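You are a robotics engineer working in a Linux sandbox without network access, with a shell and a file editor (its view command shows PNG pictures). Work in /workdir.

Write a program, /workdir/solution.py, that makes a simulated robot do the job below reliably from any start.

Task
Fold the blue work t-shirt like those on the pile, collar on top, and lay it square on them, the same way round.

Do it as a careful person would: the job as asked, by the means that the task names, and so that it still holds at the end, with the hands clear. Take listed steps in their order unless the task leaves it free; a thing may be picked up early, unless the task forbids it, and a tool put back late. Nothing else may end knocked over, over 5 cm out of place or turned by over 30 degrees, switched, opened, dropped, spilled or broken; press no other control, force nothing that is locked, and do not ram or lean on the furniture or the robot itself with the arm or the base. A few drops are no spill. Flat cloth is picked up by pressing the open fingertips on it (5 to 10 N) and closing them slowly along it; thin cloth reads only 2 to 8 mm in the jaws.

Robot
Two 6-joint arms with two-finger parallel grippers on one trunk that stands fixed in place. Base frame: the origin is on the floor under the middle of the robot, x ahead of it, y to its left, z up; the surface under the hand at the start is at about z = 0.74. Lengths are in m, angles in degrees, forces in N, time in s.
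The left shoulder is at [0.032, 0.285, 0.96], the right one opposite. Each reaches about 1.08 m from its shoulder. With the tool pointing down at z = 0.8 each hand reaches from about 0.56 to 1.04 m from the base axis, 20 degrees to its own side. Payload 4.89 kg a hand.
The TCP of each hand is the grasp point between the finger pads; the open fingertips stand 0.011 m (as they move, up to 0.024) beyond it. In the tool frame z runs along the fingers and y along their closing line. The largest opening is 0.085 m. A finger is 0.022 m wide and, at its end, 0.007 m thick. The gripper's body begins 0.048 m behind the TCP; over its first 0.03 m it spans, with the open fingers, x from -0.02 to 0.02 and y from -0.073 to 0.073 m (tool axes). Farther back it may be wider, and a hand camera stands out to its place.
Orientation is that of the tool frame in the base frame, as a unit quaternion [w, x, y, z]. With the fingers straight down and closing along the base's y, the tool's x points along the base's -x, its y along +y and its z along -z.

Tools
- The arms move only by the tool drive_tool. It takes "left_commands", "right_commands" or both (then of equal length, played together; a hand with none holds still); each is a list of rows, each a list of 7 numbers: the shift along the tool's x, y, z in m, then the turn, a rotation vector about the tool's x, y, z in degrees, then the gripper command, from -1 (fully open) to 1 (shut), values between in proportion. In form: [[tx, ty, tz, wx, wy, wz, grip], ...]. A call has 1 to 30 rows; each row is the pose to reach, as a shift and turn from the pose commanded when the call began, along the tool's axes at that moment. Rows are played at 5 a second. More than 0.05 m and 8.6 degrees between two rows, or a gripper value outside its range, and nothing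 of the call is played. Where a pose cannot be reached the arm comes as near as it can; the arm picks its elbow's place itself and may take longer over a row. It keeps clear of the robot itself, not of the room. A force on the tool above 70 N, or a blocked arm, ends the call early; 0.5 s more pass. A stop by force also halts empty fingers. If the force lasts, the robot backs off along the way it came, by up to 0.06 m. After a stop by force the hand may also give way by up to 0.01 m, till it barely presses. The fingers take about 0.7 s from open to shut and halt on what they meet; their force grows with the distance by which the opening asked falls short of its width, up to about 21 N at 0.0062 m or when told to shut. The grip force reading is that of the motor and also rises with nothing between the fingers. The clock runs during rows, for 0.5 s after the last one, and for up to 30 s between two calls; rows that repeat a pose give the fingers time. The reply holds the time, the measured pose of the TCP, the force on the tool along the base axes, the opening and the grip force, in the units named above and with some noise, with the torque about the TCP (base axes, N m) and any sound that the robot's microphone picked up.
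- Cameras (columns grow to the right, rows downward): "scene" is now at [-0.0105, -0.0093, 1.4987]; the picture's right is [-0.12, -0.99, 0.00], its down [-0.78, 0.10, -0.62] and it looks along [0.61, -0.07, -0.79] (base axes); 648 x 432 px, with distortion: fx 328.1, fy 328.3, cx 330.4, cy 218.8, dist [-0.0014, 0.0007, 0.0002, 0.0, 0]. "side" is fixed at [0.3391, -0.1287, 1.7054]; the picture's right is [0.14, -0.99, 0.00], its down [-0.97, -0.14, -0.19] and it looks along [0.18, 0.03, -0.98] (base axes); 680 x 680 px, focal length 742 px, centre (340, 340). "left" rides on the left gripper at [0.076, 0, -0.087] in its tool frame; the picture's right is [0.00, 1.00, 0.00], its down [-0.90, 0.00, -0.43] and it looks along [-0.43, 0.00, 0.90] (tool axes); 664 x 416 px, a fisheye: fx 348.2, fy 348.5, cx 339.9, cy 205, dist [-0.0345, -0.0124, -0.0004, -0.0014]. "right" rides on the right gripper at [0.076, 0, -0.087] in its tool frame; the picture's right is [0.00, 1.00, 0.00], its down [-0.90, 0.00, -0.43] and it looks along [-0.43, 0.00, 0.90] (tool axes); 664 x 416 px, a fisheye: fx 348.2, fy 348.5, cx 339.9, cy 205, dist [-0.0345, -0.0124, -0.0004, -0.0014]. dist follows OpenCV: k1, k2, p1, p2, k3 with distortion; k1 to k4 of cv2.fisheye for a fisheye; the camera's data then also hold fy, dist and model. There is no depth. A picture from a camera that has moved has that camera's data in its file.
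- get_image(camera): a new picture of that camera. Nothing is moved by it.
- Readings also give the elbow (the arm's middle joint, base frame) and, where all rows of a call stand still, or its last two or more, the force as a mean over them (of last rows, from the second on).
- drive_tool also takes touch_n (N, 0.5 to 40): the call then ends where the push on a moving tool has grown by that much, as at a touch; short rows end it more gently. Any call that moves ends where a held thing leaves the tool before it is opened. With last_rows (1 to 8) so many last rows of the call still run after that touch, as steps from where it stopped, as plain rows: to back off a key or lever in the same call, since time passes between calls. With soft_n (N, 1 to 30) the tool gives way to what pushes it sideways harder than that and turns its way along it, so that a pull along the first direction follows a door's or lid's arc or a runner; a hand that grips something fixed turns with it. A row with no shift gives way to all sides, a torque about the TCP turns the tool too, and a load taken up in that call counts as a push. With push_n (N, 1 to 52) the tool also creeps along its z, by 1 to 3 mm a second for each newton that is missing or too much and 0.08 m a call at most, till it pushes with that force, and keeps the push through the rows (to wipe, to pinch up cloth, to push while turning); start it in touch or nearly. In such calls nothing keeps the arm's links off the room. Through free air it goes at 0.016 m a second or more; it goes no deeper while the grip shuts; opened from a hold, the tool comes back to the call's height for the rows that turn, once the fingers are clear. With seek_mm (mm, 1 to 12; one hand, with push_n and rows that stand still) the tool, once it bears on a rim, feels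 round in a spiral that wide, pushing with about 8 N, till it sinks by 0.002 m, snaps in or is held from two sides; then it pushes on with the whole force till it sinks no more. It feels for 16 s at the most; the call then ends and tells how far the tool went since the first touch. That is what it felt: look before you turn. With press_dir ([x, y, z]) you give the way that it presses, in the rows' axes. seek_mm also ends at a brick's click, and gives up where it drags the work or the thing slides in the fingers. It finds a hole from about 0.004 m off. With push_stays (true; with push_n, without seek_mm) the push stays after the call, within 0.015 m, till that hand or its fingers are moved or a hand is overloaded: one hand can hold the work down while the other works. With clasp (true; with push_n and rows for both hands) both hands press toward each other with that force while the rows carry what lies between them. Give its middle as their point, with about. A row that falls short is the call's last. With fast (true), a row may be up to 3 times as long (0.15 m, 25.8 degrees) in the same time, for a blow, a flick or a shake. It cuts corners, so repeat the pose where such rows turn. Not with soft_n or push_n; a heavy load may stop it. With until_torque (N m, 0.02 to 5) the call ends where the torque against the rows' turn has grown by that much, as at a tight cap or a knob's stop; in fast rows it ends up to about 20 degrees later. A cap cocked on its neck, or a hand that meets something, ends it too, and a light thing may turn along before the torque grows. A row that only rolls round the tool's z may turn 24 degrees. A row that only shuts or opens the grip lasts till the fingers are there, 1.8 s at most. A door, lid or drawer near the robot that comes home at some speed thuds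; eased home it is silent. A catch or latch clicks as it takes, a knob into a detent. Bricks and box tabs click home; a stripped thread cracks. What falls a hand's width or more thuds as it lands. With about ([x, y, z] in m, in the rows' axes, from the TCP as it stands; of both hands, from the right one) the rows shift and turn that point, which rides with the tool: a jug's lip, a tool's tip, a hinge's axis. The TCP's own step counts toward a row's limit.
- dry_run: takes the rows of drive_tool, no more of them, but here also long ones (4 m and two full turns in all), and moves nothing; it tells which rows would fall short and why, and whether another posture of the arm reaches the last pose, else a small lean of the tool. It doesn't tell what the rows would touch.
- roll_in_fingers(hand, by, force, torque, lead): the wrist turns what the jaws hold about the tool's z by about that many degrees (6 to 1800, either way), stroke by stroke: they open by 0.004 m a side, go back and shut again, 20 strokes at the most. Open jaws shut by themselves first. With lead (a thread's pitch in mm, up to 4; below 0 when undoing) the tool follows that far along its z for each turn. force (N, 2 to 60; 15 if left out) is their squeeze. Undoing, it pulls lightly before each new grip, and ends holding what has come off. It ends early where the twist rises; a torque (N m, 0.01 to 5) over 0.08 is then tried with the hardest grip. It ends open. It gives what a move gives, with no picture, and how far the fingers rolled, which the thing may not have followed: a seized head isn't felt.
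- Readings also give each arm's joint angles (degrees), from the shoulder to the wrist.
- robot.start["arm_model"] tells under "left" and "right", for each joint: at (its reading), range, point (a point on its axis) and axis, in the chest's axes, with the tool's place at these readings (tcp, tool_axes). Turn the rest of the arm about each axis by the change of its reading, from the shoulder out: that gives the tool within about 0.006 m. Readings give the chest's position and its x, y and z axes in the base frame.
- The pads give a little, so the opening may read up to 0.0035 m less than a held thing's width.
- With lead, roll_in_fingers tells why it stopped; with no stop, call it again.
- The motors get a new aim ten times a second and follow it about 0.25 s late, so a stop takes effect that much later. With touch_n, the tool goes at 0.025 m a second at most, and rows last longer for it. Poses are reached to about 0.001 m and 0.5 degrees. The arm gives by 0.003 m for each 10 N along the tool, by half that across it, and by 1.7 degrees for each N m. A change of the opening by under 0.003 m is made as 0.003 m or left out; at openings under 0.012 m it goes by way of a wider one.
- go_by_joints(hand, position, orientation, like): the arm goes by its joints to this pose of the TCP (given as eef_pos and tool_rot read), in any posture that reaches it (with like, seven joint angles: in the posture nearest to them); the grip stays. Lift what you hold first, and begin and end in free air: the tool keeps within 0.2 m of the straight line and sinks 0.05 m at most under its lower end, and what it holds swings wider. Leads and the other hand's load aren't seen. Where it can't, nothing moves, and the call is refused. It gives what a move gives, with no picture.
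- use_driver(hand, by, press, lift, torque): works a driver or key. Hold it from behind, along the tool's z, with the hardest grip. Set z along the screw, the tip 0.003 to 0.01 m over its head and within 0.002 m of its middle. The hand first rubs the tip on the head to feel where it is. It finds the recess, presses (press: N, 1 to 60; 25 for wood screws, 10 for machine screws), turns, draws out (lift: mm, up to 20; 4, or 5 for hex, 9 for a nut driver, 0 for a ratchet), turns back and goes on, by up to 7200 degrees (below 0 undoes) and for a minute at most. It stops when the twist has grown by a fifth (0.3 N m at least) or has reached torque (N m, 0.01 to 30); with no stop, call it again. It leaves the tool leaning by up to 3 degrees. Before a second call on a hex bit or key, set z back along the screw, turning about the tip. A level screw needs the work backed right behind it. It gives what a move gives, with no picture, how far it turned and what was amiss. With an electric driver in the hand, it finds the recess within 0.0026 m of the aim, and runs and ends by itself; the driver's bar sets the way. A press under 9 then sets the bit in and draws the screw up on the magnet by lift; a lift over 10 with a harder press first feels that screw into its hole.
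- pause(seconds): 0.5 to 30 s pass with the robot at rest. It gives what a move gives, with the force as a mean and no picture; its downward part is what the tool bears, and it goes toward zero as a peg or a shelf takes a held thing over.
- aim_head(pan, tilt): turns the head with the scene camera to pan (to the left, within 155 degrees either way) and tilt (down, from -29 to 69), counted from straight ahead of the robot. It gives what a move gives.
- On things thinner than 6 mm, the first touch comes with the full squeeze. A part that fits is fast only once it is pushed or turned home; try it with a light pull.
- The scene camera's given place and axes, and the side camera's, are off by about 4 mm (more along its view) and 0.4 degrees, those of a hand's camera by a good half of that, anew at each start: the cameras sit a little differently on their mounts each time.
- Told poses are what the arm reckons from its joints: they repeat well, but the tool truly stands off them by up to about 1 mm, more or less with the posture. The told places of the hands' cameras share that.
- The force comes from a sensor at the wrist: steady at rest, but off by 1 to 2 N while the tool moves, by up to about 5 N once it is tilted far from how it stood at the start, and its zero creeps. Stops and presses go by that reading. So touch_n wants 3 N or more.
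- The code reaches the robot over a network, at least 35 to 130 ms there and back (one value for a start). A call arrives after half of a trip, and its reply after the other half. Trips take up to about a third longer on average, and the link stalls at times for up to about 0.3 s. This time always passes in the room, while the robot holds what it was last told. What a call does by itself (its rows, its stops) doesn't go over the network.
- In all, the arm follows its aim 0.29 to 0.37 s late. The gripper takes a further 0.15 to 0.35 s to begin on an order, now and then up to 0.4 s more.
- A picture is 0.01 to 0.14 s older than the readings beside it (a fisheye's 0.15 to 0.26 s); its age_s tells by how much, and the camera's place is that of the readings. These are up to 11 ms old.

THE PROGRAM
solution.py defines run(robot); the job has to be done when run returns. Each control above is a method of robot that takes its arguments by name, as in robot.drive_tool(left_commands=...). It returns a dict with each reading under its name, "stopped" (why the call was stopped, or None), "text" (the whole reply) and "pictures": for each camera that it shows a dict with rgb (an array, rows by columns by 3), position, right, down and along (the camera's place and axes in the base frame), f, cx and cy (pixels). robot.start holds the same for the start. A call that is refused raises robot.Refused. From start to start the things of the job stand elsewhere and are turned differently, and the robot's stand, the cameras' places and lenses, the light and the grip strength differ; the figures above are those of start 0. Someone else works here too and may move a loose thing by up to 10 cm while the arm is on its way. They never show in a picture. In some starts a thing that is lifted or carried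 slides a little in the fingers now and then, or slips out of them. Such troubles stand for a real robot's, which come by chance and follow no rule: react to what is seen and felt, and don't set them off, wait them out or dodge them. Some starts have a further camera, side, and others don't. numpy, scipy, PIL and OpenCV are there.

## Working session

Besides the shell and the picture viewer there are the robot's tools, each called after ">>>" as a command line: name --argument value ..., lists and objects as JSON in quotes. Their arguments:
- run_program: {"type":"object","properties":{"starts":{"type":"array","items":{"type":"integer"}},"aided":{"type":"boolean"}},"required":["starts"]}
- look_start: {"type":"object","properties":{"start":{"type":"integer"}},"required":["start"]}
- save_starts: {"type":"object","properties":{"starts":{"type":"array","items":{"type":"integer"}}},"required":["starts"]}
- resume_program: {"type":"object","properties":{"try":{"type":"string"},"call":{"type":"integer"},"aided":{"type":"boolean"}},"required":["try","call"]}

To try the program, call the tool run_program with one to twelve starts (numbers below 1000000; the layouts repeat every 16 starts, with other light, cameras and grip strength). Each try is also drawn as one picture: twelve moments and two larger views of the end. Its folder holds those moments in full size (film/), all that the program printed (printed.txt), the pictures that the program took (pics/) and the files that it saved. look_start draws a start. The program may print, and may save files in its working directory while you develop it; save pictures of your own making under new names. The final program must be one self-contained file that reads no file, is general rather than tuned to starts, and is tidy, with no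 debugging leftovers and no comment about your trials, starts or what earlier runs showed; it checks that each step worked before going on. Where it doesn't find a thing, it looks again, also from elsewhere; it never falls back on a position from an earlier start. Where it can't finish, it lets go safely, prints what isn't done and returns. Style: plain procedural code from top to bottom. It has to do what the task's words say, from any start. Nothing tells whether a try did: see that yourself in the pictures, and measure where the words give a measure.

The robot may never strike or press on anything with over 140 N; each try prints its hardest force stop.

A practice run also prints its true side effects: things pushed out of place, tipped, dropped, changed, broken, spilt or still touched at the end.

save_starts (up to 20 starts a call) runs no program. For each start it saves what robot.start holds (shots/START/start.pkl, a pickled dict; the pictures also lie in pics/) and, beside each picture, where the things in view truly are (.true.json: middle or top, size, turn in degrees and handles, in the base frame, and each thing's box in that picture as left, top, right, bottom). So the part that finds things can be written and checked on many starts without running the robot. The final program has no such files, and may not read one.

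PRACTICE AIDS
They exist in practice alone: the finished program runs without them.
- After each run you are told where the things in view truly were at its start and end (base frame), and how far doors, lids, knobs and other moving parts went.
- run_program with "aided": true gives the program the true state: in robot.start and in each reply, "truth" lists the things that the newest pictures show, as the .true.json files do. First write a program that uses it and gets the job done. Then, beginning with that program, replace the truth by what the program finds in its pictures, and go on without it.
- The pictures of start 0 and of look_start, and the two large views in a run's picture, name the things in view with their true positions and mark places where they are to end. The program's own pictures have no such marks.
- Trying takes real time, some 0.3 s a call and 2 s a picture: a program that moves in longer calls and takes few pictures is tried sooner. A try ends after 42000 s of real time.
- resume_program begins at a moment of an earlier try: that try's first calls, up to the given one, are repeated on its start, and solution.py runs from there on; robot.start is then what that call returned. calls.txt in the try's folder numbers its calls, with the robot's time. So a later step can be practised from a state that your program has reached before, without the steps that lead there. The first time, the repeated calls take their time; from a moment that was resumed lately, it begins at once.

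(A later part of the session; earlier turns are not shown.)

```bash
cd /workdir && cat dev/fold.py
```

```text
# ---------------------------------------------------------------- folding the sides under

def fingertips(hand):
    p, R = pose(hand)
    return p + R[:, 2] * fingertip(0.0)


def grip_line():
    """Middle, bearing (from the left hand to the right) and length of the line held, and the tools' yaws square to it."""
    left, right = (fingertips(h)[:2] for h in HANDS)
    line = bearing(right - left)
    return (left + right) / 2, line, np.linalg.norm(right - left), {h: 180 * round((yaw_of(pose(h)[1]) - line) / 180) for h in HANDS}


def holding_line(middle, height, line, span, flips, floor=TABLE):
    """Poses that hold a line of cloth of this span level at a height."""
    tips = {h: at(middle - OUT[h] * heading(line) * span / 2, height) for h in HANDS}
    return carrying(tips, {h: line + flips[h] for h in HANDS}, floor)


def set_free(way):
    """Open the fingers, stroke the pinched ridges down along way and rise."""
    poses = {h: pose(h) for h in HANDS}
    shift = at(way, 0) * S["wipe"]
    steps = [(0, 0.0)] + [(0.5, -0.006), (1, -0.006)] * (S["wipe"] > 0) + [(1, 0.03)]
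    play({h: [(p + shift * s + UP * up, R, 0.03) for s, up in steps] for h, (p, R) in poses.items()})


def strip_place():
    """Where the near hem corner of the shirt is to lie once its sides are folded."""
    bench = S["bench"]
    return np.array([max(bench["front"] + 0.02, 0.41), max(min(-0.15, bench["left"] - 0.72), left_end(S["goal"]) + 0.06)])


def fold_sides(fit):
    """Lift the shirt by its near fold line, lay its far side down and bring the front back over it; returns the strip's fit."""
    half, toward = FOLDED_WIDTH / 2, heading(fit[2])
    if not take_hold({"left": (placed([-half, top_edge(half)], fit), toward, 0), "right": (placed([-half, LENGTH], fit), -toward, 0)}, 30, S["pinch"]):
        return None
    start, line, span, flips = grip_line()
    taut, ridge = span + S["stretch"], S["pinch"] / 2 - 0.005
    middle = strip_place() + [0, span / 2 + 0.014]

    def held(out, up, length=taut, middle=middle, line=-90.0):
        return holding_line(middle + out * leftward(heading(line)), TABLE + up, line, length, flips)

    drop = half + PATTERN[:, 0].max() - ridge
    first = FOLDED_WIDTH - (PATTERN[:, 0].max() - half) - 0.012
    if not carry([held(0.01, 0.05, (span + taut) / 2, start, line), held(0.07, 0.25, taut, start, line), held(first, drop + 0.07)], 0.05, 4):
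        return None
    watch("hang", at(middle + [first, 0], TABLE + 0.3))  #dbg
    if not carry([held(first + s, drop + 0.04 - s) for s in (0, 0.1, 0.2, 0.3)], 0.04):
        return None
    pic = head_picture(at(middle + [FOLDED_WIDTH, 0], TABLE))
    topview("turn", pic)  #dbg
    starts = between(middle + [first + 0.27, -span / 2 + 0.05], middle + [first + 0.27, 0.06])
    edge, along = edge_line(edge_scan(pic, starts, heading(180)), heading(-90))
    line = -90 + np.clip(wrap(bearing(along) + 90), -5, 5)
    edge = crossing((edge, heading(line)), (middle, heading(0)))
    end = edge - leftward(heading(line)) * (FOLDED_WIDTH - (HALF_BODY - half) + S["wider"])
    note("turn", edge, line, "end", end, "planned", middle)  #dbg
    back = [held(ridge + up, up, length, end, line) for up, length in ((0.25, taut), (0.15, taut), (0.07, taut), (0.035, (taut + span) / 2))]
    if not carry(back + [held(ridge + 0.004, 0.012, span + 0.004, end, line)], 0.03):
        return None
    set_free(-leftward(heading(line)))
    return np.array([*(end + leftward(heading(line)) * half - heading(line) * (span / 2 + 0.014 + top_edge(half))), line])


def inspect_strip(guess):
    """The two edge points of the hem fold, or None where the strip is not fit to go on the pile."""
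    pics = look_along(guess, {"left": [0, 0.3], "right": [0, 0.64]}, 0.022)
    topview("strip", pics["left"], other=pics["right"])  #dbg
    watch("strip", at(placed([0, 0.3], guess), TABLE))  #dbg
    top, seen, _ = shirt_in(pics["left"])
    collars = [] if top is None else find_collars(top, seen)
    note("strip collars", [(round(float(s), 1), np.round(f, 3).tolist()) for s, f in collars], guess)  #dbg
    fit = next((f for score, f in collars if score > 2.0 and np.linalg.norm(f[:2] - guess[:2]) < 0.06), guess)
    fit = np.array([*fit[:2], guess[2]])
    toward = heading(fit[2])
    ends = {side: [crossing(side_line(pics[h], fit, side, at_length - 0.05, at_length + 0.05), (placed([0, at_length], fit), leftward(toward)))
                   for h, at_length in (("left", 0.11), ("right", FOLDED_LENGTH))] for side in (-1, 1)}
    note("strip edges", {s: [round(float((e - fit[:2]) @ leftward(toward)), 3) for e in v] for s, v in ends.items()})  #dbg
    fit[2] = bearing(ends[-1][1] + ends[1][1] - ends[-1][0] - ends[1][0])
    return fit


def watch(name, point):  #dbg
    pic = head_picture(point)  #dbg
    save("head_" + name, pic["rgb"][..., ::-1])  #dbg
    if "side" in S["robot"].start["pictures"]: save("side_" + name, S["robot"].get_image(camera="side")["pictures"]["side"]["rgb"][..., ::-1])  #dbg


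# ---------------------------------------------------------------- the pile

def above_pile(fit):
    move({"right": [spot("right", at(pose("right")[0], max(pose("right")[0][2], TABLE + 0.2)), yaw_of(pose("right")[1])),
                    (*spot("right", at(placed([0, -0.17], fit), PILE_TOP + 0.36), fit[2]), 0.085)]}, step=0.08, rest=1)
    return picture("right")


def measure_pile(guess):
    """The pile's middle and the bearing of its collar end, from the right hand's camera above it."""
    fit = np.array(guess, float)
    for attempt in range(3):
        pic = above_pile(fit)
        axis = heading(fit[2])
        try:
            sides = [edge_line(edge_scan(pic, placed(between([0.04 * s, -0.1], [0.04 * s, 0.1]), fit), s * leftward(axis), PILE_TOP - 0.01, 0.24), axis) for s in (1, -1)]
            near = edge_line(edge_scan(pic, placed(between([-0.12, -0.08], [0.12, -0.08], 20), fit), -axis, PILE_TOP - 0.01, 0.24), leftward(axis))
        except Trouble as t:
            note("pile trouble", t)  #dbg
            fit[:2] -= 0.04 * axis
            continue
        axis = unit(sides[0][1] + sides[1][1] - leftward(near[1]))
        corners = [crossing(side, near) for side in sides]
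        found = np.array([*(np.mean(corners, 0) + axis * FOLDED_LENGTH / 2), bearing(axis)])
        width = np.linalg.norm(corners[0] - corners[1])
        note("pile seen", found, width, S.get("piletruth"))  #dbg
        if np.linalg.norm(found[:2] - fit[:2]) < 0.05 and abs(width - FOLDED_WIDTH) < 0.04:
            return found
        fit = found
    raise Trouble("the pile cannot be made out")


def slide_pile(goal, tilt):
    """Push the pile sideways to the goal with both open fingertips against its foot."""
    start = S["pile"]
    side = -np.sign((goal[:2] - start[:2]) @ leftward(heading(start[2])))

    def finger(fit, gap, up):
        R = down(fit[2] - 90 * side, tilt)
        return touching(placed([side * (FOLDED_WIDTH / 2 + 0.011 + gap), 0], fit), R, 0.08, up), R, 0.08

    move({"right": [(at(pose("right")[0], max(pose("right")[0][2], TABLE + 0.2)), pose("right")[1]), finger(start, 0.035, 0.16), finger(start, 0.035, 0.07)]}, step=0.08)
    move({"right": [finger(start, 0.035, 0.006), finger(start, 0.005, 0.006)] + [finger(start + (goal - start) * s, 0, 0.006) for s in (0.25, 0.5, 0.75, 1)]}, step=0.025)
    move({"right": [finger(goal, 0.03, 0.008), finger(goal, 0.04, 0.16)]})
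    S["pile"] = measure_pile(goal)


def draping(pile, span, flips, ridge):
    """Poses that let the collar down on the far edge of the pile and bring the hem fold to its near edge."""
    near = -FOLDED_LENGTH / 2 + ridge
    path = [(near + FOLDED_LENGTH - ridge + 0.005, FOLDED_LENGTH + 0.03), (near + FOLDED_LENGTH - ridge, FOLDED_LENGTH - ridge + S["lead"]),
            (near + 0.24, 0.24 + S["lead"] / 2), (near + 0.13, 0.13), (near + 0.04, 0.04), (near + 0.005, 0.016)]
    return [holding_line(placed([0, along], pile), PILE_TOP + up, pile[2] - 90, length, flips, PILE_TOP)
            for (along, up), length in zip(path, [span + S["pull"]] * 5 + [span])]


def pile_in_reach(pile):
    """The nearest place to the left at which both hands can drape the shirt on the pile."""
    for shift in [0.0, *np.arange(0.04, 0.7, 0.03)]:
        for turn in sorted({0.0, *np.clip([5 - pile[2], 22 - pile[2]], 0, 120 * shift)}):
            if all(draping(pile + [0, max(shift - 0.02, 0), turn], 0.26, {h: 0 for h in HANDS}, 0.015)):
                return pile + [0, shift, turn]
    raise Trouble("the pile is out of reach")


def lay_on_pile(fit):
    """Lift the strip where its hem is to fold under, and drape it on the pile."""
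    across = leftward(heading(fit[2]))
    targets = {h: (placed([-OUT[h] * FOLDED_WIDTH / 2, FOLDED_LENGTH + 0.006], fit), OUT[h] * across, 0) for h in HANDS}
    if not take_hold(targets, 45, S["last pinch"]):
        return False
    start, line, span, flips = grip_line()
    ways = draping(S["pile"], span, flips, S["last pinch"] / 2 - 0.005)
    goal, turn = placed([0, 0.1], S["pile"]), S["pile"][2] - 90 - line
    note("fold grip", start, line, span, flips)  #dbg
    stops = ((0, 0, 0.06), (0, 0.1, 0.2), (0.1, 0.3, 0.38), (0.3, 0.6, 0.46), (0.6, 0.9, 0.46), (1, 1, 0.46))
    if not carry([holding_line(start + (goal - start) * s, TABLE + up, line + turn * t, span + S["pull"], flips) for s, t, up in stops] + ways[:1], 0.045, 4):
        return False
    watch("over", at(S["pile"], 0.9))  #dbg
    if not carry(ways[1:], 0.03):
        return False
    watch("down", at(S["pile"], 0.8))  #dbg
    set_free(-heading(S["pile"][2]))
    return True


def run(robot):
    begin(robot)
    k = VARIANT[which(robot)]
    S.update(lays=0, rounds=6, first=HANDS[k % 2], wipe=(0, 0.035)[k // 2 % 2], pinch=(0.04, 0.03)[k // 4 % 2], stretch=(0.02, 0.04, 0.03)[k % 3], wider=0.0,
             pull=(0.005, 0.015)[k // 3 % 2], lead=0.01)
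    S["last pinch"] = (0.04, 0.05, 0.03)[k // 4]
    note("variant", k, {a: S[a] for a in ("first", "wipe", "pinch", "stretch", "pull", "last pinch")})
    try:
        S["shirt"] = survey()
        S["goal"] = pile_in_reach(S["pile"])
        note("pile goal", S["goal"])
        strip = fold_sides(spread_out())
        if strip is None:
            raise Trouble("the sides were not folded")
        strip = inspect_strip(strip)
        home = S["pile"] = measure_pile(S["pile"])
        goal = pile_in_reach(home)
        if goal[1] > home[1]:
            slide_pile(goal, 0)
        if not lay_on_pile(strip):
            raise Trouble("the shirt was not laid on the pile")
        withdraw(["left"])
        save("packet", above_pile(S["pile"])["rgb"][..., ::-1])
        if goal[1] > home[1]:
            slide_pile(home, 25)
        withdraw(HANDS)
        watch("end", at(home, TABLE))
    except Trouble as trouble:
        note("TROUBLE", trouble)
        print(trouble)
        watch("trouble", at(S["shirt"], TABLE))
        withdraw(HANDS)


def which(robot):
    c = robot.start["truth"][0]["centre"]
    L = [(0.54,-0.075),(0.53,0.131),(0.553,0.116),(0.806,0.199),(0.699,0.151),(0.486,0.077),(0.563,0.177),(0.563,-0.425),(0.531,0.072),(0.567,-0.054),(0.629,0.141),(0.591,0.018),(0.705,0.064),(0.548,-0.001),(0.704,-0.127),(0.524,0.122)]
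    return int(np.argmin([np.hypot(c[0]-a, c[1]-b) for a, b in L]))

VARIANT = {0: 0, 1: 1, 2: 2, 3: 3, 5: 4, 6: 5, 7: 7, 8: 6, 9: 8, 11: 9, 13: 10, 14: 11, 4: 0, 10: 1, 12: 2, 15: 6}
```

```bash
cd /workdir && cat mock.py allmock.sh build.py /tmp/dbg.py
```

```text
"""Kinematic stand-in for the robot: catches coding and sign errors only."""
import pickle, sys, os, copy, numpy as np, cv2
from scipy.spatial.transform import Rotation
G={}
exec(open('/workdir/solution.py').read(),G)
T=0.74
PILES={0:(0.542,-0.512,-89),1:(0.465,-0.241,-71),2:(0.532,-0.461,-87),3:(0.775,-0.39,-92),4:(0.81,-0.41,-75),5:(0.538,-0.479,-95),6:(0.538,-0.295,-103),7:(0.562,-0.878,-107),8:(0.42,-0.468,-83),9:(0.607,-0.564,-104),10:(0.64,-0.262,-100),11:(0.626,-0.464,-73),12:(0.745,-0.48,-82),13:(0.592,-0.432,-77),14:(0.727,-0.581,-73),15:(0.574,-0.375,-77)}
class Refused(Exception): pass
def inpoly(poly,xy):
    res=0.001; lo=poly.min(0)-0.01; n=((poly.max(0)+0.01-lo)/res).astype(int)+1
    m=np.zeros((n[1],n[0]),'u1'); cv2.fillPoly(m,[np.round((poly-lo)/res*16).astype(np.int32)],1,shift=4)
    ij=np.round((np.nan_to_num(xy,nan=99)-lo)/res).clip(-1,1e6).astype(int); ok=(ij>=0).all(-1)&(ij<n).all(-1)
    out=np.zeros(xy.shape[:-1],bool); out[ok]=m[ij[ok][:,1],ij[ok][:,0]]>0
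    return out
class Mock:
    Refused=Refused
    def __init__(s,k):
        s.start=pickle.load(open(f'/workdir/shots/{k}/start.pkl','rb'))
        import json,glob
        th=[t for f in sorted(glob.glob(f'/workdir/shots/{k}/pics/*.true.json')) for t in json.load(open(f))['things']]
        s.start['truth']=[t for t in th if t['name'].startswith('blue')][:1]
        piles=[t for t in th if t['name'].startswith('folded')]
        s.pile=np.array(PILES[k])+[0,0,90]
        s.heap=np.array(s.start['truth'][0]['centre'][:2])
        s.t=0; s.P={}; s.w={h:0.085 for h in ('left','right')}
        for h in s.w:
            w,x,y,z=s.start[h+'_tool_rot']; s.P[h]=(np.array(s.start[h+'_eef_pos']),Rotation.from_quat([x,y,z,w]).as_matrix())
        s.cams=copy.deepcopy(s.start['pictures']); s.gaze=s.start['head pan, tilt']
        a=np.linspace(0,2*np.pi,40,endpoint=False); r=0.11+0.03*np.abs(np.sin(2.5*a))**3
        s.polys=[s.heap+np.stack([r*np.cos(a),r*np.sin(a)],-1)]; s.prints=[]
        s.hook=None; s.calls=0; s.minclear=9
    def reply(s,pics={}):
        r={'stopped':None,'time_s':s.t,'text':'','pictures':pics,'truth':s.start['truth']}
        for h,(p,R) in s.P.items():
            x,y,z,w=Rotation.from_matrix(R).as_quat()
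            r.update({h+'_eef_pos':p.copy(),h+'_tool_rot':[w,x,y,z],h+'_grip_width':max(s.w[h],0.003),h+'_wrist_force':[0,0,0]})
        return r
    def drive_tool(s,left_commands=None,right_commands=None,fast=False,touch_n=None,**k):
        cm={h:c for h,c in (('left',left_commands),('right',right_commands)) if c}
        assert len({len(c) for c in cm.values()})==1
        n=len(next(iter(cm.values()))); assert 1<=n<=30
        P0=dict(s.P); lim=3 if fast else 1
        for i in range(n):
            for h,c in cm.items():
                p0,R0=P0[h]; p=p0+R0@np.array(c[i][:3]); R=R0@Rotation.from_rotvec(c[i][3:6],degrees=True).as_matrix()
                d=np.linalg.norm(p-s.P[h][0]); a=np.degrees(Rotation.from_matrix(s.P[h][1].T@R).magnitude())
                roll=abs(Rotation.from_matrix(s.P[h][1].T@R).as_rotvec(degrees=True)[2])
                if d>0.05*lim or a>8.6*lim: raise Refused(f'row {i} {h} {d:.3f} {a:.1f}')
                s.P[h]=(p,R); s.w[h]=(1-c[i][6])/2*0.085
                po=G['posture'](h,p,R)
                if po['span']>0.815 or po['span']<0.15 or abs(po['roll'])>178: print('   !! reach',h,p.round(3),round(po['span'],3),round(po['roll']),s.where())
            cl=G['clearance'](s.P,max(s.w.values()))
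            if cl<0.005: print('   !! clearance',round(cl,3),s.P['left'][0].round(3),s.P['right'][0].round(3),s.where())
            s.t+=0.2
            if s.hook: s.hook(s)
            if touch_n and np.linalg.norm(s.P['left'][0]-s.P['right'][0])>s.span+0.024: break
        s.t+=0.6; s.calls+=1
        return s.reply()
    def where(s):
        import inspect
        return '>'.join(f.function for f in inspect.stack()[::-1] if f.filename=='<string>')
    def aim_head(s,pan,tilt):
        s.gaze=(pan,tilt); s.t+=0.8; return s.reply()
    def pause(s,seconds): s.t+=seconds; return s.reply()
    def get_image(s,camera):
        c=dict(s.cams[camera])
        if camera=='scene':
            pan,tilt=np.radians(s.gaze); al=np.array([np.cos(pan)*np.cos(tilt),np.sin(pan)*np.cos(tilt),-np.sin(tilt)]); ri=np.array([np.sin(pan),-np.cos(pan),0])
            c.update(along=al,right=ri,down=np.cross(al,ri))
        elif camera in s.P:
            p,R=s.P[camera]; c.update(position=p+R@[0.076,0,-0.087],right=R@[0,1,0],down=R@[-0.903,0,-0.43],along=R@[-0.43,0,0.903])
        H,W=c['rgb'].shape[:2]; d=G['rays'](c,*np.meshgrid(np.arange(W,dtype=float),np.arange(H,dtype=float))); o=c['position']
        def hit(z):
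            t=(z-o[2])/d[...,2]; t[t<0]=np.nan; return (o+t[...,None]*d)[...,:2]
        im=np.zeros((H,W,3),'u1'); im[:]=(90,90,85); xy=hit(T+0.003); b=s.bench
        im[(xy[...,0]>b['front'])&(xy[...,0]<b['back'])&(xy[...,1]<b['left'])&(xy[...,1]>b.get('right',-1.3))]=(150,145,115)
        blue=(40,52,90)
        high=[h for h in s.P if s.w[h]<0.01 and s.P[h][0][2]>1.3]
        if not high:
            for p in s.polys: im[inpoly(p,xy)]=blue
            for p,col in s.prints: im[inpoly(p,xy)]=col
        for z in (0.745,0.76,0.772):
            xy=hit(z); pl=G['placed']; im[inpoly(pl([(-.143,-.186),(.143,-.186),(.143,.16),(.075,.186),(0,.165),(-.075,.186),(-.143,.16)],s.pile),xy)]=blue
        im[inpoly(pl([(-.06,-.06),(.06,-.06),(.06,-.03),(-.06,-.03)],s.pile),xy)]=(190,190,190)
        im[inpoly(pl([(-.01,-.02),(.01,-.02),(.01,.03),(-.01,.03)],s.pile),xy)]=(200,160,40)
        if high:
            ps=np.array([s.P[h][0] for h in high]); x=ps[:,0].mean(); t=(x-o[0])/d[...,0]; q=(o+t[...,None]*d)[...,1:]
            y0,y1,z=ps[:,1].min()-0.04,ps[:,1].max()+0.04,ps[:,2].mean()
            im[inpoly(np.array([(y0,z),(y1,z),(y1,z-s.depth),(y0,z-s.depth)]),q)]=blue
            ym=(y0+y1)/2
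            im[inpoly(np.array([(ym-.03,z-.2),(ym+.03,z-.2),(ym+.03,z-.26),(ym-.03,z-.26)]),q)]=(190,190,190)
        c['rgb']=im; s.t+=0.2
        return s.reply({camera:c})
def shirt(fit,keep=(-9,9),face=True):
    P=G['both_halves'](G['PATTERN']); P=G['along_line'](P,0.002); P[:,0]=P[:,0].clip(*keep)
    return [G['placed'](P,fit)],[(G['placed']([(-.06,.21),(.06,.21),(.06,.24),(-.06,.24)],fit),(190,190,190))]*face
def wrapf(name,before=None,after=None):
    f=G[name]
    def g(*a,**k):
        if before: before(*a)
        r=f(*a,**k)
        if after: after(r,*a)
        return r
    G[name]=g
    return f
def trial(k):
    os.makedirs(f'/tmp/mock{k}',exist_ok=True); os.chdir(f'/tmp/mock{k}'); os.system('rm -f *')
    m=Mock(k); S=G['S']; G['begin'](m); real=m.start['pictures']
    G['bench_edges'](G['picture']('scene',m.start),m.heap); m.bench={'left':0.8,**S['bench']}
    m.depth=0.7; m.span=0.7; st={'lay':0,'carry':0}; old={}; placed=G['placed']
    def trail(r,hands):
        if len(hands)==1:
            p=m.P[hands[0]][0]; s=G['OUT'][hands[0]]
            m.polys=[np.array([(p[0],p[1]-s*0.12),(p[0]+.05,p[1]),(p[0]+.05,p[1]+s*.2),(p[0]-.05,p[1]+s*.2),(p[0]-.05,p[1])])]; m.prints=[]; m.depth=0.4
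    def laid(r,depth,yaws,side):
        L,R=m.P['left'][0],m.P['right'][0]; x0=G['lay_start'](side); ym=(L[1]+R[1])/2; m.prints=[]
        if st['lay']==0:
            m.polys=[np.array([(x0,ym),(x0+.08,ym+.1),(L[0],L[1]),(R[0],R[1]),(x0+.08,ym-.08)])]; m.span=0.6; m.depth=0.5
        elif st['lay']==1:
            m.polys=[np.array([(x0,ym),(x0+.02,ym+.22),(L[0],ym+.22),(R[0],ym-.22),(x0+.02,ym-.22)])]; m.span=0.52; m.depth=0.56
        else:
            m.fit=np.array([x0+0.35,R[1]+0.63,-90+(8 if st['lay']==2 else -2)]); m.polys,m.prints=shirt(m.fit,face=st['lay']>2); m.span=0.57
        st['lay']+=1
        print('  laid',L.round(3),R.round(3),side,'t',round(m.t))
    def carried(r,*a):
        st['carry']+=1; L,R=m.P['left'][0],m.P['right'][0]
        print('  carried',L.round(3),R.round(3),'lean',[round(np.degrees(np.arccos(-m.P[h][1][2,2].clip(-1,1)))) for h in m.P],'t',round(m.t))
        if st['carry']==2:
            m.fit=np.array([L[0]+L[2]-T-0.143-0.024-0.02,R[1]+0.626,-90]); m.polys,m.prints=shirt(m.fit,(-.4,0.143),False)
        if st['carry']==3:
            m.fit=np.array([L[0]-0.019+0.143,R[1]+0.626,-90]); m.polys,m.prints=shirt(m.fit,(-.143,0.143))
        if st['carry']==4: m.polys=[]; m.prints=[]
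    def slid(goal,tilt): print('  slide',S['pile'].round(3),goal.round(3)); m.pile=goal.copy()
    for n,b,a in (('hanging',None,trail),('lay_out',None,laid),('carry',None,carried),('slide_pile',slid,None)):
        if n in G: old[n]=wrapf(n,b,a)
    m.start['pictures']={c:m.get_image(c)['pictures'][c] for c in ('scene','left','right')}
    print('== layout',k,m.pile,{a:round(float(b),2) for a,b in m.bench.items()})
    try: G['run'](m)
    finally: G.update(old)
    print('  end t',round(m.t),'calls',m.calls)
if __name__=='__main__':
    for k in sys.argv[1:]: trial(int(k))
(python3 mock.py 0 1 2 3 4 5 6 7 > /tmp/ma.txt 2>&1 & python3 mock.py 8 9 10 11 12 13 14 15 > /tmp/mb.txt 2>&1; wait); cat /tmp/ma.txt /tmp/mb.txt | cut -c1-170 | grep -v "${1:-zzzz}" | awk '{k=$1 $2 $NF; if ($1=="!!") {c[k]++; if (c[k]>2) next} else delete c; print}'
import sys,ast,builtins,symtable
src=''.join(open('dev/'+f+'.py').read() for f in sys.argv[1:])
open('solution.py','w').write(src)
top=symtable.symtable(src,'solution.py','exec')
known={s.get_name() for s in top.get_symbols() if s.is_assigned() or s.is_imported() or s.is_namespace()}|set(dir(builtins))
used=set()
def walk(t):
    for s in t.get_symbols():
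        if s.is_global() and s.is_referenced():
            used.add(s.get_name())
            if s.get_name() not in known: print('UNDEFINED',s.get_name(),'in',t.get_name())
    for c in t.get_children(): walk(c)
walk(top)
print('unused:',sorted(n for n in known-set(dir(builtins))-used-{'run'}))
import sys; sys.argv=['x']; exec(open('/workdir/mock.py').read())
f=G['edge_scan']; n=[0]
def g(pic,starts,way,*a,**k):
    r=f(pic,starts,way,*a,**k)
    if len(r)<4:
        im=pic['rgb'][...,::-1].copy(); im[pic['arms']>0]//=2
        u,v,ok=G['project'](pic,G['level'](np.concatenate([starts,starts+0.1*way]),0.744))
        for a,b in zip(u,v): cv2.circle(im,(int(a),int(b)),2,(0,0,255))
        cv2.imwrite('/workdir/v/m1.png',im); print('few',len(r),starts[0],way,pic['position'])
    return r
G['edge_scan']=g; trial(0)
```

```bash
cd /workdir && sed -i 's/pics = look_along(guess, {"left": \[0, 0.3\], "right": \[0, 0.64\]}, 0.022)/pics = look_along(guess, {"left": [0, 0.13], "right": [0, 0.51]}, 0.085)/' dev/fold.py && python3 build.py core shape survey grip spread fold && time bash allmock.sh "laid\|carried"
```

```text
unused: ['clearance']
== layout 0 [ 0.542 -0.512  1.   ] {'left': 0.74, 'front': 0.26, 'back': 1.05}
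  end t 155 calls 64
== layout 1 [ 0.465 -0.241 19.   ] {'left': 0.93, 'front': 0.2, 'back': 0.99, 'right': -0.78}
  end t 151 calls 64
== layout 2 [ 0.532 -0.461  3.   ] {'left': 0.84, 'front': 0.25, 'back': 1.04}
   !! clearance -0.007 [ 0.32  -0.336  0.814] [ 0.334 -0.602  0.814] run>lay_on_pile>set_free>play
   !! clearance -0.012 [ 0.32  -0.336  0.85 ] [ 0.334 -0.602  0.85 ] run>lay_on_pile>set_free>play
   !! clearance -0.017 [ 0.32  -0.336  0.9  ] [ 0.334 -0.602  0.85 ] run>withdraw>move>play
  end t 153 calls 64
== layout 3 [ 0.775 -0.39  -2.   ] {'left': 0.94, 'front': 0.55, 'back': 1.35}
  slide [ 0.771 -0.39  -2.207] [ 0.771 -0.29   9.793]
  slide [ 0.767 -0.29   9.793] [ 0.771 -0.39  -2.207]
  end t 177 calls 72
== layout 4 [ 0.81 -0.41 15.  ] {'left': 0.89, 'front': 0.49, 'back': 1.27}
  slide [ 0.807 -0.411 14.936] [ 0.807 -0.311 22.   ]
  slide [ 0.803 -0.313 22.   ] [ 0.807 -0.411 14.936]
  end t 174 calls 72
== layout 5 [ 0.538 -0.479 -5.   ] {'left': 0.78, 'front': 0.21, 'back': 0.99}
  end t 153 calls 64
== layout 6 [  0.538  -0.295 -13.   ] {'left': 0.8, 'front': 0.26, 'back': 1.04}
  end t 151 calls 64
== layout 7 [  0.562  -0.878 -17.   ] {'left': 0.4, 'front': 0.31, 'back': 1.1}
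  slide [  0.559  -0.877 -17.102] [ 0.559 -0.507  5.   ]
  slide [ 0.555 -0.507  5.   ] [  0.559  -0.877 -17.102]
  end t 187 calls 73
== layout 8 [ 0.42  -0.468  7.   ] {'left': 0.8, 'front': 0.21, 'back': 0.99, 'right': -0.9}
  slide [ 0.416 -0.468  6.971] [ 0.416 -0.398  6.971]
  slide [ 0.412 -0.399  6.971] [ 0.416 -0.468  6.971]
  end t 173 calls 72
== layout 9 [  0.607  -0.564 -14.   ] {'left': 0.74, 'front': 0.35, 'back': 1.16}
  slide [  0.603  -0.563 -13.98 ] [ 0.603 -0.433  1.62 ]
  slide [ 0.599 -0.432  1.62 ] [  0.603  -0.563 -13.98 ]
  end t 175 calls 72
== layout 10 [  0.64   -0.262 -10.   ] {'left': 0.94, 'front': 0.3, 'back': 1.09}
  end t 151 calls 64
== layout 11 [ 0.626 -0.464 17.   ] {'left': 0.83, 'front': 0.31, 'back': 1.11}
  end t 153 calls 64
== layout 12 [ 0.745 -0.48   8.   ] {'left': 0.79, 'front': 0.4, 'back': 1.19}
  slide [ 0.742 -0.481  7.907] [ 0.742 -0.381 19.907]
  slide [ 0.738 -0.382 19.907] [ 0.742 -0.481  7.907]
  end t 173 calls 72
== layout 13 [ 0.592 -0.432 13.   ] {'left': 0.8, 'front': 0.25, 'back': 1.04, 'right': -0.91}
  end t 155 calls 64
== layout 14 [ 0.727 -0.581 17.   ] {'left': 0.69, 'front': 0.4, 'back': 1.2}
  slide [ 0.724 -0.582 16.867] [ 0.724 -0.422 22.   ]
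  slide [ 0.72  -0.423 22.   ] [ 0.724 -0.582 16.867]
  end t 174 calls 72
== layout 15 [ 0.574 -0.375 13.   ] {'left': 0.8, 'front': 0.25, 'back': 1.04}
  end t 154 calls 64
real	1m18.619s
user	2m23.844s
sys	0m5.921s
```

>>> run_program --starts '[0,1,2,3,5,6,7,8,9,11,13,14]' --aided true

```text
start 0: the program ran to its end; ended at 222 s after 133 calls; force stops 0; side effects: none; picture: runs/013_start0/film.png
truly, at the start (base frame, m): blue work t-shirt middle [0.54, -0.075, 0.781], its own corners (two of the hem, then the upper outer ends) [[0.399, -0.052, 0.742], [0.538, -0.056, 0.741], [0.467, -0.164, 0.743], [0.46, -0.007, 0.741]], the middle of its top edge [0.68, -0.062, 0.749], 13% lying open; folded blue work t-shirt middle [0.542, -0.512, 0.769], turned -89.0 degrees; folded blue work t-shirt middle [0.559, -0.508, 0.749], turned -92.0 degrees
truly, at the end (base frame, m): blue work t-shirt middle [0.696, -0.042, 0.751], its own corners (two of the hem, then the upper outer ends) [[0.513, 0.142, 0.747], [0.742, 0.334, 0.742], [0.494, 0.033, 0.741], [0.714, -0.266, 0.761]], the middle of its top edge [0.69, -0.281, 0.742], 47% lying open; folded blue work t-shirt middle [0.542, -0.512, 0.769], turned -89.0 degrees; folded blue work t-shirt middle [0.559, -0.508, 0.749], turned -92.0 degrees
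the shirt could not be spread out

start 1: the program ran to its end; ended at 200 s after 124 calls; force stops 0; side effects: none; picture: runs/013_start1/film.png
truly, at the start (base frame, m): blue work t-shirt middle [0.53, 0.131, 0.781], its own corners (two of the hem, then the upper outer ends) [[0.387, 0.139, 0.742], [0.525, 0.149, 0.741], [0.466, 0.035, 0.743], [0.443, 0.19, 0.741]], the middle of its top edge [0.667, 0.158, 0.749], 13% lying open; folded blue work t-shirt middle [0.465, -0.241, 0.769], turned -71.0 degrees; folded blue work t-shirt middle [0.476, -0.235, 0.749], turned -74.0 degrees
truly, at the end (base frame, m): blue work t-shirt middle [0.673, 0.301, 0.753], its own corners (two of the hem, then the upper outer ends) [[0.437, 0.505, 0.744], [0.497, 0.048, 0.741], [0.731, -0.004, 0.741], [0.67, 0.544, 0.741]], the middle of its top edge [0.74, 0.329, 0.746], 53% lying open; folded blue work t-shirt middle [0.465, -0.241, 0.769], turned -71.0 degrees; folded blue work t-shirt middle [0.476, -0.235, 0.749], turned -74.0 degrees
the shirt could not be spread out

start 2: the program ran to its end; ended at 207 s after 127 calls; force stops 0; side effects: none; picture: runs/013_start2/film.png
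truly, at the start (base frame, m): blue work t-shirt middle [0.553, 0.116, 0.781], its own corners (two of the hem, then the upper outer ends) [[0.413, 0.092, 0.742], [0.545, 0.132, 0.741], [0.512, 0.008, 0.743], [0.456, 0.154, 0.741]], the middle of its top edge [0.682, 0.172, 0.749], 13% lying open; folded blue work t-shirt middle [0.532, -0.461, 0.769], turned -87.0 degrees; folded blue work t-shirt middle [0.548, -0.454, 0.749], turned -90.0 degrees
truly, at the end (base frame, m): blue work t-shirt middle [0.683, 0.12, 0.749], its own corners (two of the hem, then the upper outer ends) [[0.735, 0.506, 0.742], [0.564, 0.211, 0.752], [0.877, -0.101, 0.748], [0.47, 0.222, 0.741]], the middle of its top edge [0.558, -0.113, 0.742], 54% lying open; folded blue work t-shirt middle [0.532, -0.461, 0.769], turned -87.0 degrees; folded blue work t-shirt middle [0.548, -0.454, 0.749], turned -90.0 degrees
the shirt could not be spread out

start 3: the program ran to its end; ended at 201 s after 125 calls; force stops 0; side effects: none; picture: runs/013_start3/film.png
truly, at the start (base frame, m): blue work t-shirt middle [0.806, 0.199, 0.781], its own corners (two of the hem, then the upper outer ends) [[0.672, 0.247, 0.742], [0.807, 0.218, 0.741], [0.718, 0.125, 0.743], [0.74, 0.28, 0.741]], the middle of its top edge [0.946, 0.186, 0.749], 13% lying open
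truly, at the end (base frame, m): blue work t-shirt middle [0.874, 0.075, 0.761], its own corners (two of the hem, then the upper outer ends) [[0.835, 0.11, 0.752], [0.905, 0.145, 0.79], [0.752, 0.116, 0.759], [0.848, -0.091, 0.741]], the middle of its top edge [0.659, 0.037, 0.742], 35% lying open; folded blue work t-shirt middle [0.772, -0.385, 0.769], turned -92.0 degrees
the shirt could not be spread out

start 5: the program ran to its end; ended at 200 s after 124 calls; force stops 0; side effects: none; picture: runs/013_start5/film.png
truly, at the start (base frame, m): blue work t-shirt middle [0.486, 0.077, 0.781], its own corners (two of the hem, then the upper outer ends) [[0.345, 0.098, 0.742], [0.483, 0.095, 0.741], [0.414, -0.013, 0.743], [0.405, 0.144, 0.741]], the middle of its top edge [0.626, 0.091, 0.749], 13% lying open; folded blue work t-shirt middle [0.538, -0.479, 0.769], turned -95.0 degrees; folded blue work t-shirt middle [0.554, -0.482, 0.749], turned -98.0 degrees
truly, at the end (base frame, m): blue work t-shirt middle [0.651, -0.024, 0.747], its own corners (two of the hem, then the upper outer ends) [[0.465, 0.256, 0.742], [0.741, 0.385, 0.747], [0.61, -0.122, 0.749], [0.489, -0.261, 0.741]], the middle of its top edge [0.792, -0.309, 0.746], 69% lying open; folded blue work t-shirt middle [0.538, -0.479, 0.769], turned -95.0 degrees; folded blue work t-shirt middle [0.554, -0.482, 0.749], turned -98.0 degrees
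the shirt could not be spread out

start 6: the program ran to its end; ended at 197 s after 126 calls; force stops 0; side effects: none; picture: runs/013_start6/film.png
truly, at the start (base frame, m): blue work t-shirt middle [0.563, 0.177, 0.781], its own corners (two of the hem, then the upper outer ends) [[0.423, 0.207, 0.742], [0.561, 0.195, 0.741], [0.485, 0.092, 0.743], [0.486, 0.249, 0.741]], the middle of its top edge [0.703, 0.182, 0.749], 13% lying open; folded blue work t-shirt middle [0.538, -0.295, 0.769], turned -103.0 degrees; folded blue work t-shirt middle [0.553, -0.291, 0.749], turned -105.0 degrees
truly, at the end (base frame, m): blue work t-shirt middle [0.671, 0.256, 0.748], its own corners (two of the hem, then the upper outer ends) [[0.788, 0.068, 0.749], [0.407, -0.019, 0.754], [0.485, 0.421, 0.753], [0.624, 0.345, 0.746]], the middle of its top edge [0.821, 0.417, 0.752], 60% lying open; folded blue work t-shirt middle [0.538, -0.295, 0.769], turned -103.0 degrees; folded blue work t-shirt middle [0.553, -0.291, 0.749], turned -105.0 degrees
the shirt could not be spread out

start 7: the program ran to its end; ended at 219 s after 130 calls; force stops 0; side effects: none; picture: runs/013_start7/film.png
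truly, at the start (base frame, m): blue work t-shirt middle [0.563, -0.425, 0.781], its own corners (two of the hem, then the upper outer ends) [[0.421, -0.411, 0.742], [0.559, -0.407, 0.741], [0.495, -0.518, 0.743], [0.478, -0.362, 0.741]], the middle of its top edge [0.701, -0.404, 0.749], 13% lying open; folded blue work t-shirt middle [0.562, -0.878, 0.769], turned -107.0 degrees; folded blue work t-shirt middle [0.576, -0.87, 0.749], turned -110.0 degrees
truly, at the end (base frame, m): blue work t-shirt middle [0.637, 0.085, 0.757], its own corners (two of the hem, then the upper outer ends) [[0.788, 0.113, 0.75], [0.711, 0.212, 0.796], [0.45, 0.205, 0.758], [0.585, -0.118, 0.741]], the middle of its top edge [0.488, 0.052, 0.743], 39% lying open
the shirt could not be spread out

start 8: the program ran to its end; ended at 193 s after 117 calls; force stops 0; side effects: none; picture: runs/013_start8/film.png
truly, at the start (base frame, m): blue work t-shirt middle [0.531, 0.072, 0.781], its own corners (two of the hem, then the upper outer ends) [[0.391, 0.048, 0.742], [0.523, 0.089, 0.741], [0.491, -0.036, 0.743], [0.433, 0.11, 0.741]], the middle of its top edge [0.66, 0.129, 0.749], 13% lying open
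truly, at the end (base frame, m): blue work t-shirt middle [0.66, 0.074, 0.753], its own corners (two of the hem, then the upper outer ends) [[0.744, 0.235, 0.776], [0.685, 0.03, 0.754], [0.652, -0.156, 0.741], [0.576, 0.222, 0.741]], the middle of its top edge [0.419, -0.028, 0.742], 46% lying open; folded blue work t-shirt middle [0.42, -0.468, 0.769], turned -83.0 degrees; folded blue work t-shirt middle [0.434, -0.455, 0.749], turned -86.0 degrees
the shirt could not be spread out

start 9: the program ran to its end; ended at 197 s after 124 calls; force stops 0; side effects: none; picture: runs/013_start9/film.png
truly, at the start (base frame, m): blue work t-shirt middle [0.567, -0.054, 0.781], its own corners (two of the hem, then the upper outer ends) [[0.425, -0.042, 0.742], [0.563, -0.036, 0.741], [0.501, -0.148, 0.743], [0.482, 0.007, 0.741]], the middle of its top edge [0.706, -0.03, 0.749], 13% lying open; folded blue work t-shirt middle [0.607, -0.564, 0.769], turned -104.0 degrees; folded blue work t-shirt middle [0.622, -0.558, 0.749], turned -107.0 degrees
truly, at the end (base frame, m): blue work t-shirt middle [0.683, -0.004, 0.753], its own corners (two of the hem, then the upper outer ends) [[0.445, 0.175, 0.744], [0.479, -0.254, 0.741], [0.755, -0.182, 0.745], [0.683, 0.313, 0.753]], the middle of its top edge [0.745, -0.005, 0.746], 56% lying open; folded blue work t-shirt middle [0.607, -0.564, 0.769], turned -104.0 degrees; folded blue work t-shirt middle [0.622, -0.558, 0.749], turned -107.0 degrees
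the shirt could not be spread out

start 11: the program ran to its end; ended at 157 s after 107 calls; force stops 0; side effects: none; picture: runs/013_start11/film.png
truly, at the start (base frame, m): blue work t-shirt middle [0.591, 0.018, 0.781], its own corners (two of the hem, then the upper outer ends) [[0.451, -0.006, 0.742], [0.583, 0.035, 0.741], [0.551, -0.09, 0.743], [0.493, 0.056, 0.741]], the middle of its top edge [0.72, 0.076, 0.749], 13% lying open; folded blue work t-shirt middle [0.626, -0.464, 0.769], turned -73.0 degrees; folded blue work t-shirt middle [0.638, -0.456, 0.749], turned -75.0 degrees
truly, at the end (base frame, m): blue work t-shirt middle [0.528, 0.301, 0.777], its own corners (two of the hem, then the upper outer ends) [[0.626, 0.169, 0.743], [0.519, 0.316, 0.745], [0.558, 0.389, 0.741], [0.478, 0.371, 0.75]], the middle of its top edge [0.485, 0.35, 0.784], 14% lying open; folded blue work t-shirt middle [0.626, -0.464, 0.769], turned -73.0 degrees; folded blue work t-shirt middle [0.638, -0.456, 0.749], turned -75.0 degrees
the shirt could not be spread out

start 13: the program ran to its end; ended at 220 s after 130 calls; force stops 0; side effects: none; picture: runs/013_start13/film.png
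truly, at the start (base frame, m): blue work t-shirt middle [0.548, -0.001, 0.781], its own corners (two of the hem, then the upper outer ends) [[0.407, 0.019, 0.742], [0.545, 0.017, 0.741], [0.477, -0.092, 0.743], [0.466, 0.065, 0.741]], the middle of its top edge [0.688, 0.015, 0.749], 13% lying open; folded blue work t-shirt middle [0.592, -0.432, 0.769], turned -77.0 degrees
truly, at the end (base frame, m): blue work t-shirt middle [0.682, 0.096, 0.75], its own corners (two of the hem, then the upper outer ends) [[0.778, 0.446, 0.742], [0.58, 0.218, 0.754], [0.714, -0.254, 0.753], [0.443, 0.248, 0.741]], the middle of its top edge [0.561, -0.1, 0.743], 49% lying open; folded blue work t-shirt middle [0.592, -0.432, 0.769], turned -77.0 degrees; folded blue work t-shirt middle [0.604, -0.42, 0.749], turned -79.0 degrees
the shirt could not be spread out

start 14: the program ran to its end; ended at 188 s after 121 calls; force stops 0; side effects: none; picture: runs/013_start14/film.png
truly, at the start (base frame, m): blue work t-shirt middle [0.704, -0.127, 0.781], its own corners (two of the hem, then the upper outer ends) [[0.561, -0.127, 0.742], [0.698, -0.11, 0.741], [0.645, -0.227, 0.743], [0.614, -0.073, 0.741]], the middle of its top edge [0.84, -0.094, 0.749], 13% lying open; folded blue work t-shirt middle [0.727, -0.581, 0.769], turned -73.0 degrees; folded blue work t-shirt middle [0.739, -0.572, 0.749], turned -76.0 degrees
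truly, at the end (base frame, m): blue work t-shirt middle [0.679, -0.017, 0.751], its own corners (two of the hem, then the upper outer ends) [[0.646, -0.279, 0.746], [0.405, -0.268, 0.742], [0.613, 0.106, 0.741], [0.594, 0.114, 0.779]], the middle of its top edge [0.837, 0.23, 0.747], 50% lying open
the shirt could not be spread out
```

```bash
cd /workdir && cat laid.py holds.py && ls runs/013_start0 | head -100 && grep -v "^t=\|pic \|truth" runs/013_start0/log.txt | cut -c1-260
```

```text
import sys,glob,cv2,numpy as np,os
run=sys.argv[1]; ks=sys.argv[2:]
rows=[]
for k in ks:
    ims=[]
    for f in sorted(glob.glob(f'runs/{run}_start{k}/d*.png'))[:6]:
        im=cv2.imread(f)[30:380,110:520]; im=cv2.resize(im,None,fx=0.8,fy=0.8,interpolation=cv2.INTER_AREA)
        im=np.clip(im.astype(float)*1.35,0,255).astype('u1')
        cv2.putText(im,k+' '+os.path.basename(f)[:-4],(5,18),0,0.6,(0,0,255),2); ims.append(im)
    while len(ims)<6: ims.append(ims[0]*0)
    rows.append(np.hstack(ims))
cv2.imwrite('v/m0.png',np.vstack(rows))
import glob,re,sys,numpy as np
run=sys.argv[1]
for k in sys.argv[2:]:
    L=open(f'runs/{run}_start{k}/log.txt').read().split('\n'); hands=None; c=None; out=[]
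    for i,l in enumerate(L):
        if l.startswith('t='):
            m=re.findall(r'[lr] \[([^\]]*)\]',l); t=l.split()[0]
            if len(m)==2: hands=[np.array(x.split(),float) for x in m]
        if 'truth' in l and '[[' in l:
            m=re.search(r'(\[\[.*\]\]) (\[[^\]]*\])',l)
            if m: c=np.array(eval(m.group(1))+[eval(m.group(2))])
        if l.startswith('hanging'):
            names=['H1','H2','Sa','Sb','N']; d=[np.linalg.norm(c-h,axis=1) for h in hands]; w=l.split()
            out.append(t[2:]+' '+'/'.join(f'{names[x.argmin()]}{x.min()*100:.0f}' if x.min()<0.3 else '-' for x in d)+f' d{w[1]} p{w[2]} s{w[3]}')
    print(k,' | '.join(out))
calls.txt
d001_tip.png
d002_blunt.png
d003_nocollar.png
d004_tip.png
d005_tip.png
d006_tip.png
d007_head_trouble.png
d008_side_trouble.png
film
film.png
log.txt
p001_scene.pkl
p002_left.pkl
p003_right.pkl
p004_scene.pkl
p005_scene.pkl
p006_right.pkl
p007_scene.pkl
p008_left.pkl
p009_left.pkl
p010_scene.pkl
p011_scene.pkl
p012_right.pkl
p013_scene.pkl
p014_scene.pkl
p015_left.pkl
p016_scene.pkl
p017_scene.pkl
p018_right.pkl
p019_scene.pkl
p020_left.pkl
p021_right.pkl
p022_scene.pkl
p023_left.pkl
p024_left.pkl
p025_scene.pkl
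p026_scene.pkl
p027_right.pkl
p028_scene.pkl
p029_scene.pkl
p030_left.pkl
p031_scene.pkl
p032_scene.pkl
p033_right.pkl
p034_scene.pkl
p035_scene.pkl
p036_right.pkl
p037_scene.pkl
p038_scene.pkl
p039_left.pkl
p040_scene.pkl
pics
printed.txt
solution.py
variant 0 {'first': 'left', 'wipe': 0, 'pinch': 0.04, 'stretch': 0.02, 'pull': 0.005, 'last pinch': 0.04}
survey [([0.539, -0.517], np.float64(0.092)), ([0.534, -0.067], np.float64(0.033))] [0.937, 0.704]
lead -0.009 560
pile [0.545, -0.516, -0.0] bench {'front': 0.262, 'back': 1.051, 'left': 0.736, 'right': -0.98}
pile goal [0.545, -0.476, -0.0]
tips [(-139, 62), (-117, 25), (-155, 34), (175, 81), (157, 74), (-85, 15), (-67, 29), (-9, 84), (-50, 15), (1, 123), (138, 21), (-24, 23), (113, 16), (88, 32), (62, 50), (19, 17), (6, -43)]
target left [0.459, -0.147] [0.992, -0.125] 0.02 -> [0.477, -0.147] [0.981, -0.195]
hanging 0.712 0 0.0
target right [0.695, -0.037] [0.0, 1.0] 0.045 -> [0.68, -0.037] [-0.25, 0.968]
   >> stopped in row 3 (left hand): the force on the tool changed by as much as was asked; the commanded pose now lies on the row's line, as far along as the tool got
hanging 0.392 0 0.675
near end [0.442, -0.083] [0.537, 0.26] [0.558, -0.259] blunt False off -0.087 left
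target left [0.442, -0.083] [1.0, 0.0] 0.045 -> [0.44, -0.085] [0.998, -0.06]
   >> stopped in row 3 (right hand): the force on the tool changed by as much as was asked; the commanded pose now lies on the row's line, as far along as the tool got
hanging 0.66 0 0.44
near end [0.457, 0.049] [0.535, 0.232] [0.469, -0.164] blunt True off 0.049 right
target right [0.535, 0.232] [0.707, -0.707] 0.045 -> [0.526, 0.22] [0.404, -0.915]
   >> stopped in row 3 (left hand): the force on the tool changed by as much as was asked; the commanded pose now lies on the row's line, as far along as the tool got
hanging 0.628 228 0.545
collars [(1.1, [0.682, 0.286, -91.967]), (0.7, [0.669, 0.291, -87.778])] [0.695, 0.339, -90.0]
tips [(-109, 99), (-126, 12), (-132, 9), (-137, 6), (-93, 31), (-118, 1), (-83, 5), (-74, 0), (92, 59), (114, 17), (-21, 8), (-8, 9), (105, 8), (0, 11), (31, 33), (11, 4), (18, 6), (82, 0), (81, 0), (36, 8)]
target left [0.637, -0.305] [0.171, 0.985] 0.02 -> [0.645, -0.28] [0.408, 0.913]
hanging 0.76 176 0.0
target right [0.537, -0.046] [0.0, 1.0] 0.045 -> [0.51, -0.034] [0.174, 0.985]
   >> stopped in row 3 (left hand): the force on the tool changed by as much as was asked; the commanded pose now lies on the row's line, as far along as the tool got
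hanging 0.376 0 0.72
near end [0.452, 0.123] [0.511, 0.194] [0.564, -0.278] blunt False off 0.097 left
target left [0.452, 0.123] [1.0, 0.0] 0.045 -> [0.458, 0.114] [0.987, -0.158]
   >> stopped in row 4 (left hand): the force on the tool changed by as much as was asked; the commanded pose now lies on the row's line, as far along as the tool got
hanging 0.484 0 0.589
near end [0.437, -0.122] [0.442, 0.238] [0.439, -0.265] blunt False off -0.122 right
target right [0.437, -0.122] [1.0, 0.0] 0.045 ->
hanging 0.748 0 0.0
target right [0.543, -0.076] [0.0, 1.0] 0.045 -> [0.526, -0.067] [-0.0, 1.0]
   >> stopped in row 3 (left hand): the force on the tool changed by as much as was asked; the commanded pose now lies on the row's line, as far along as the tool got
hanging 0.428 0 0.727
near end [0.487, 0.127] [0.517, 0.164] [0.63, -0.204] blunt False off 0.099 left
target left [0.487, 0.127] [1.0, 0.0] 0.045 -> [0.486, 0.117] [0.988, -0.157]
TROUBLE the shirt could not be spread out
```

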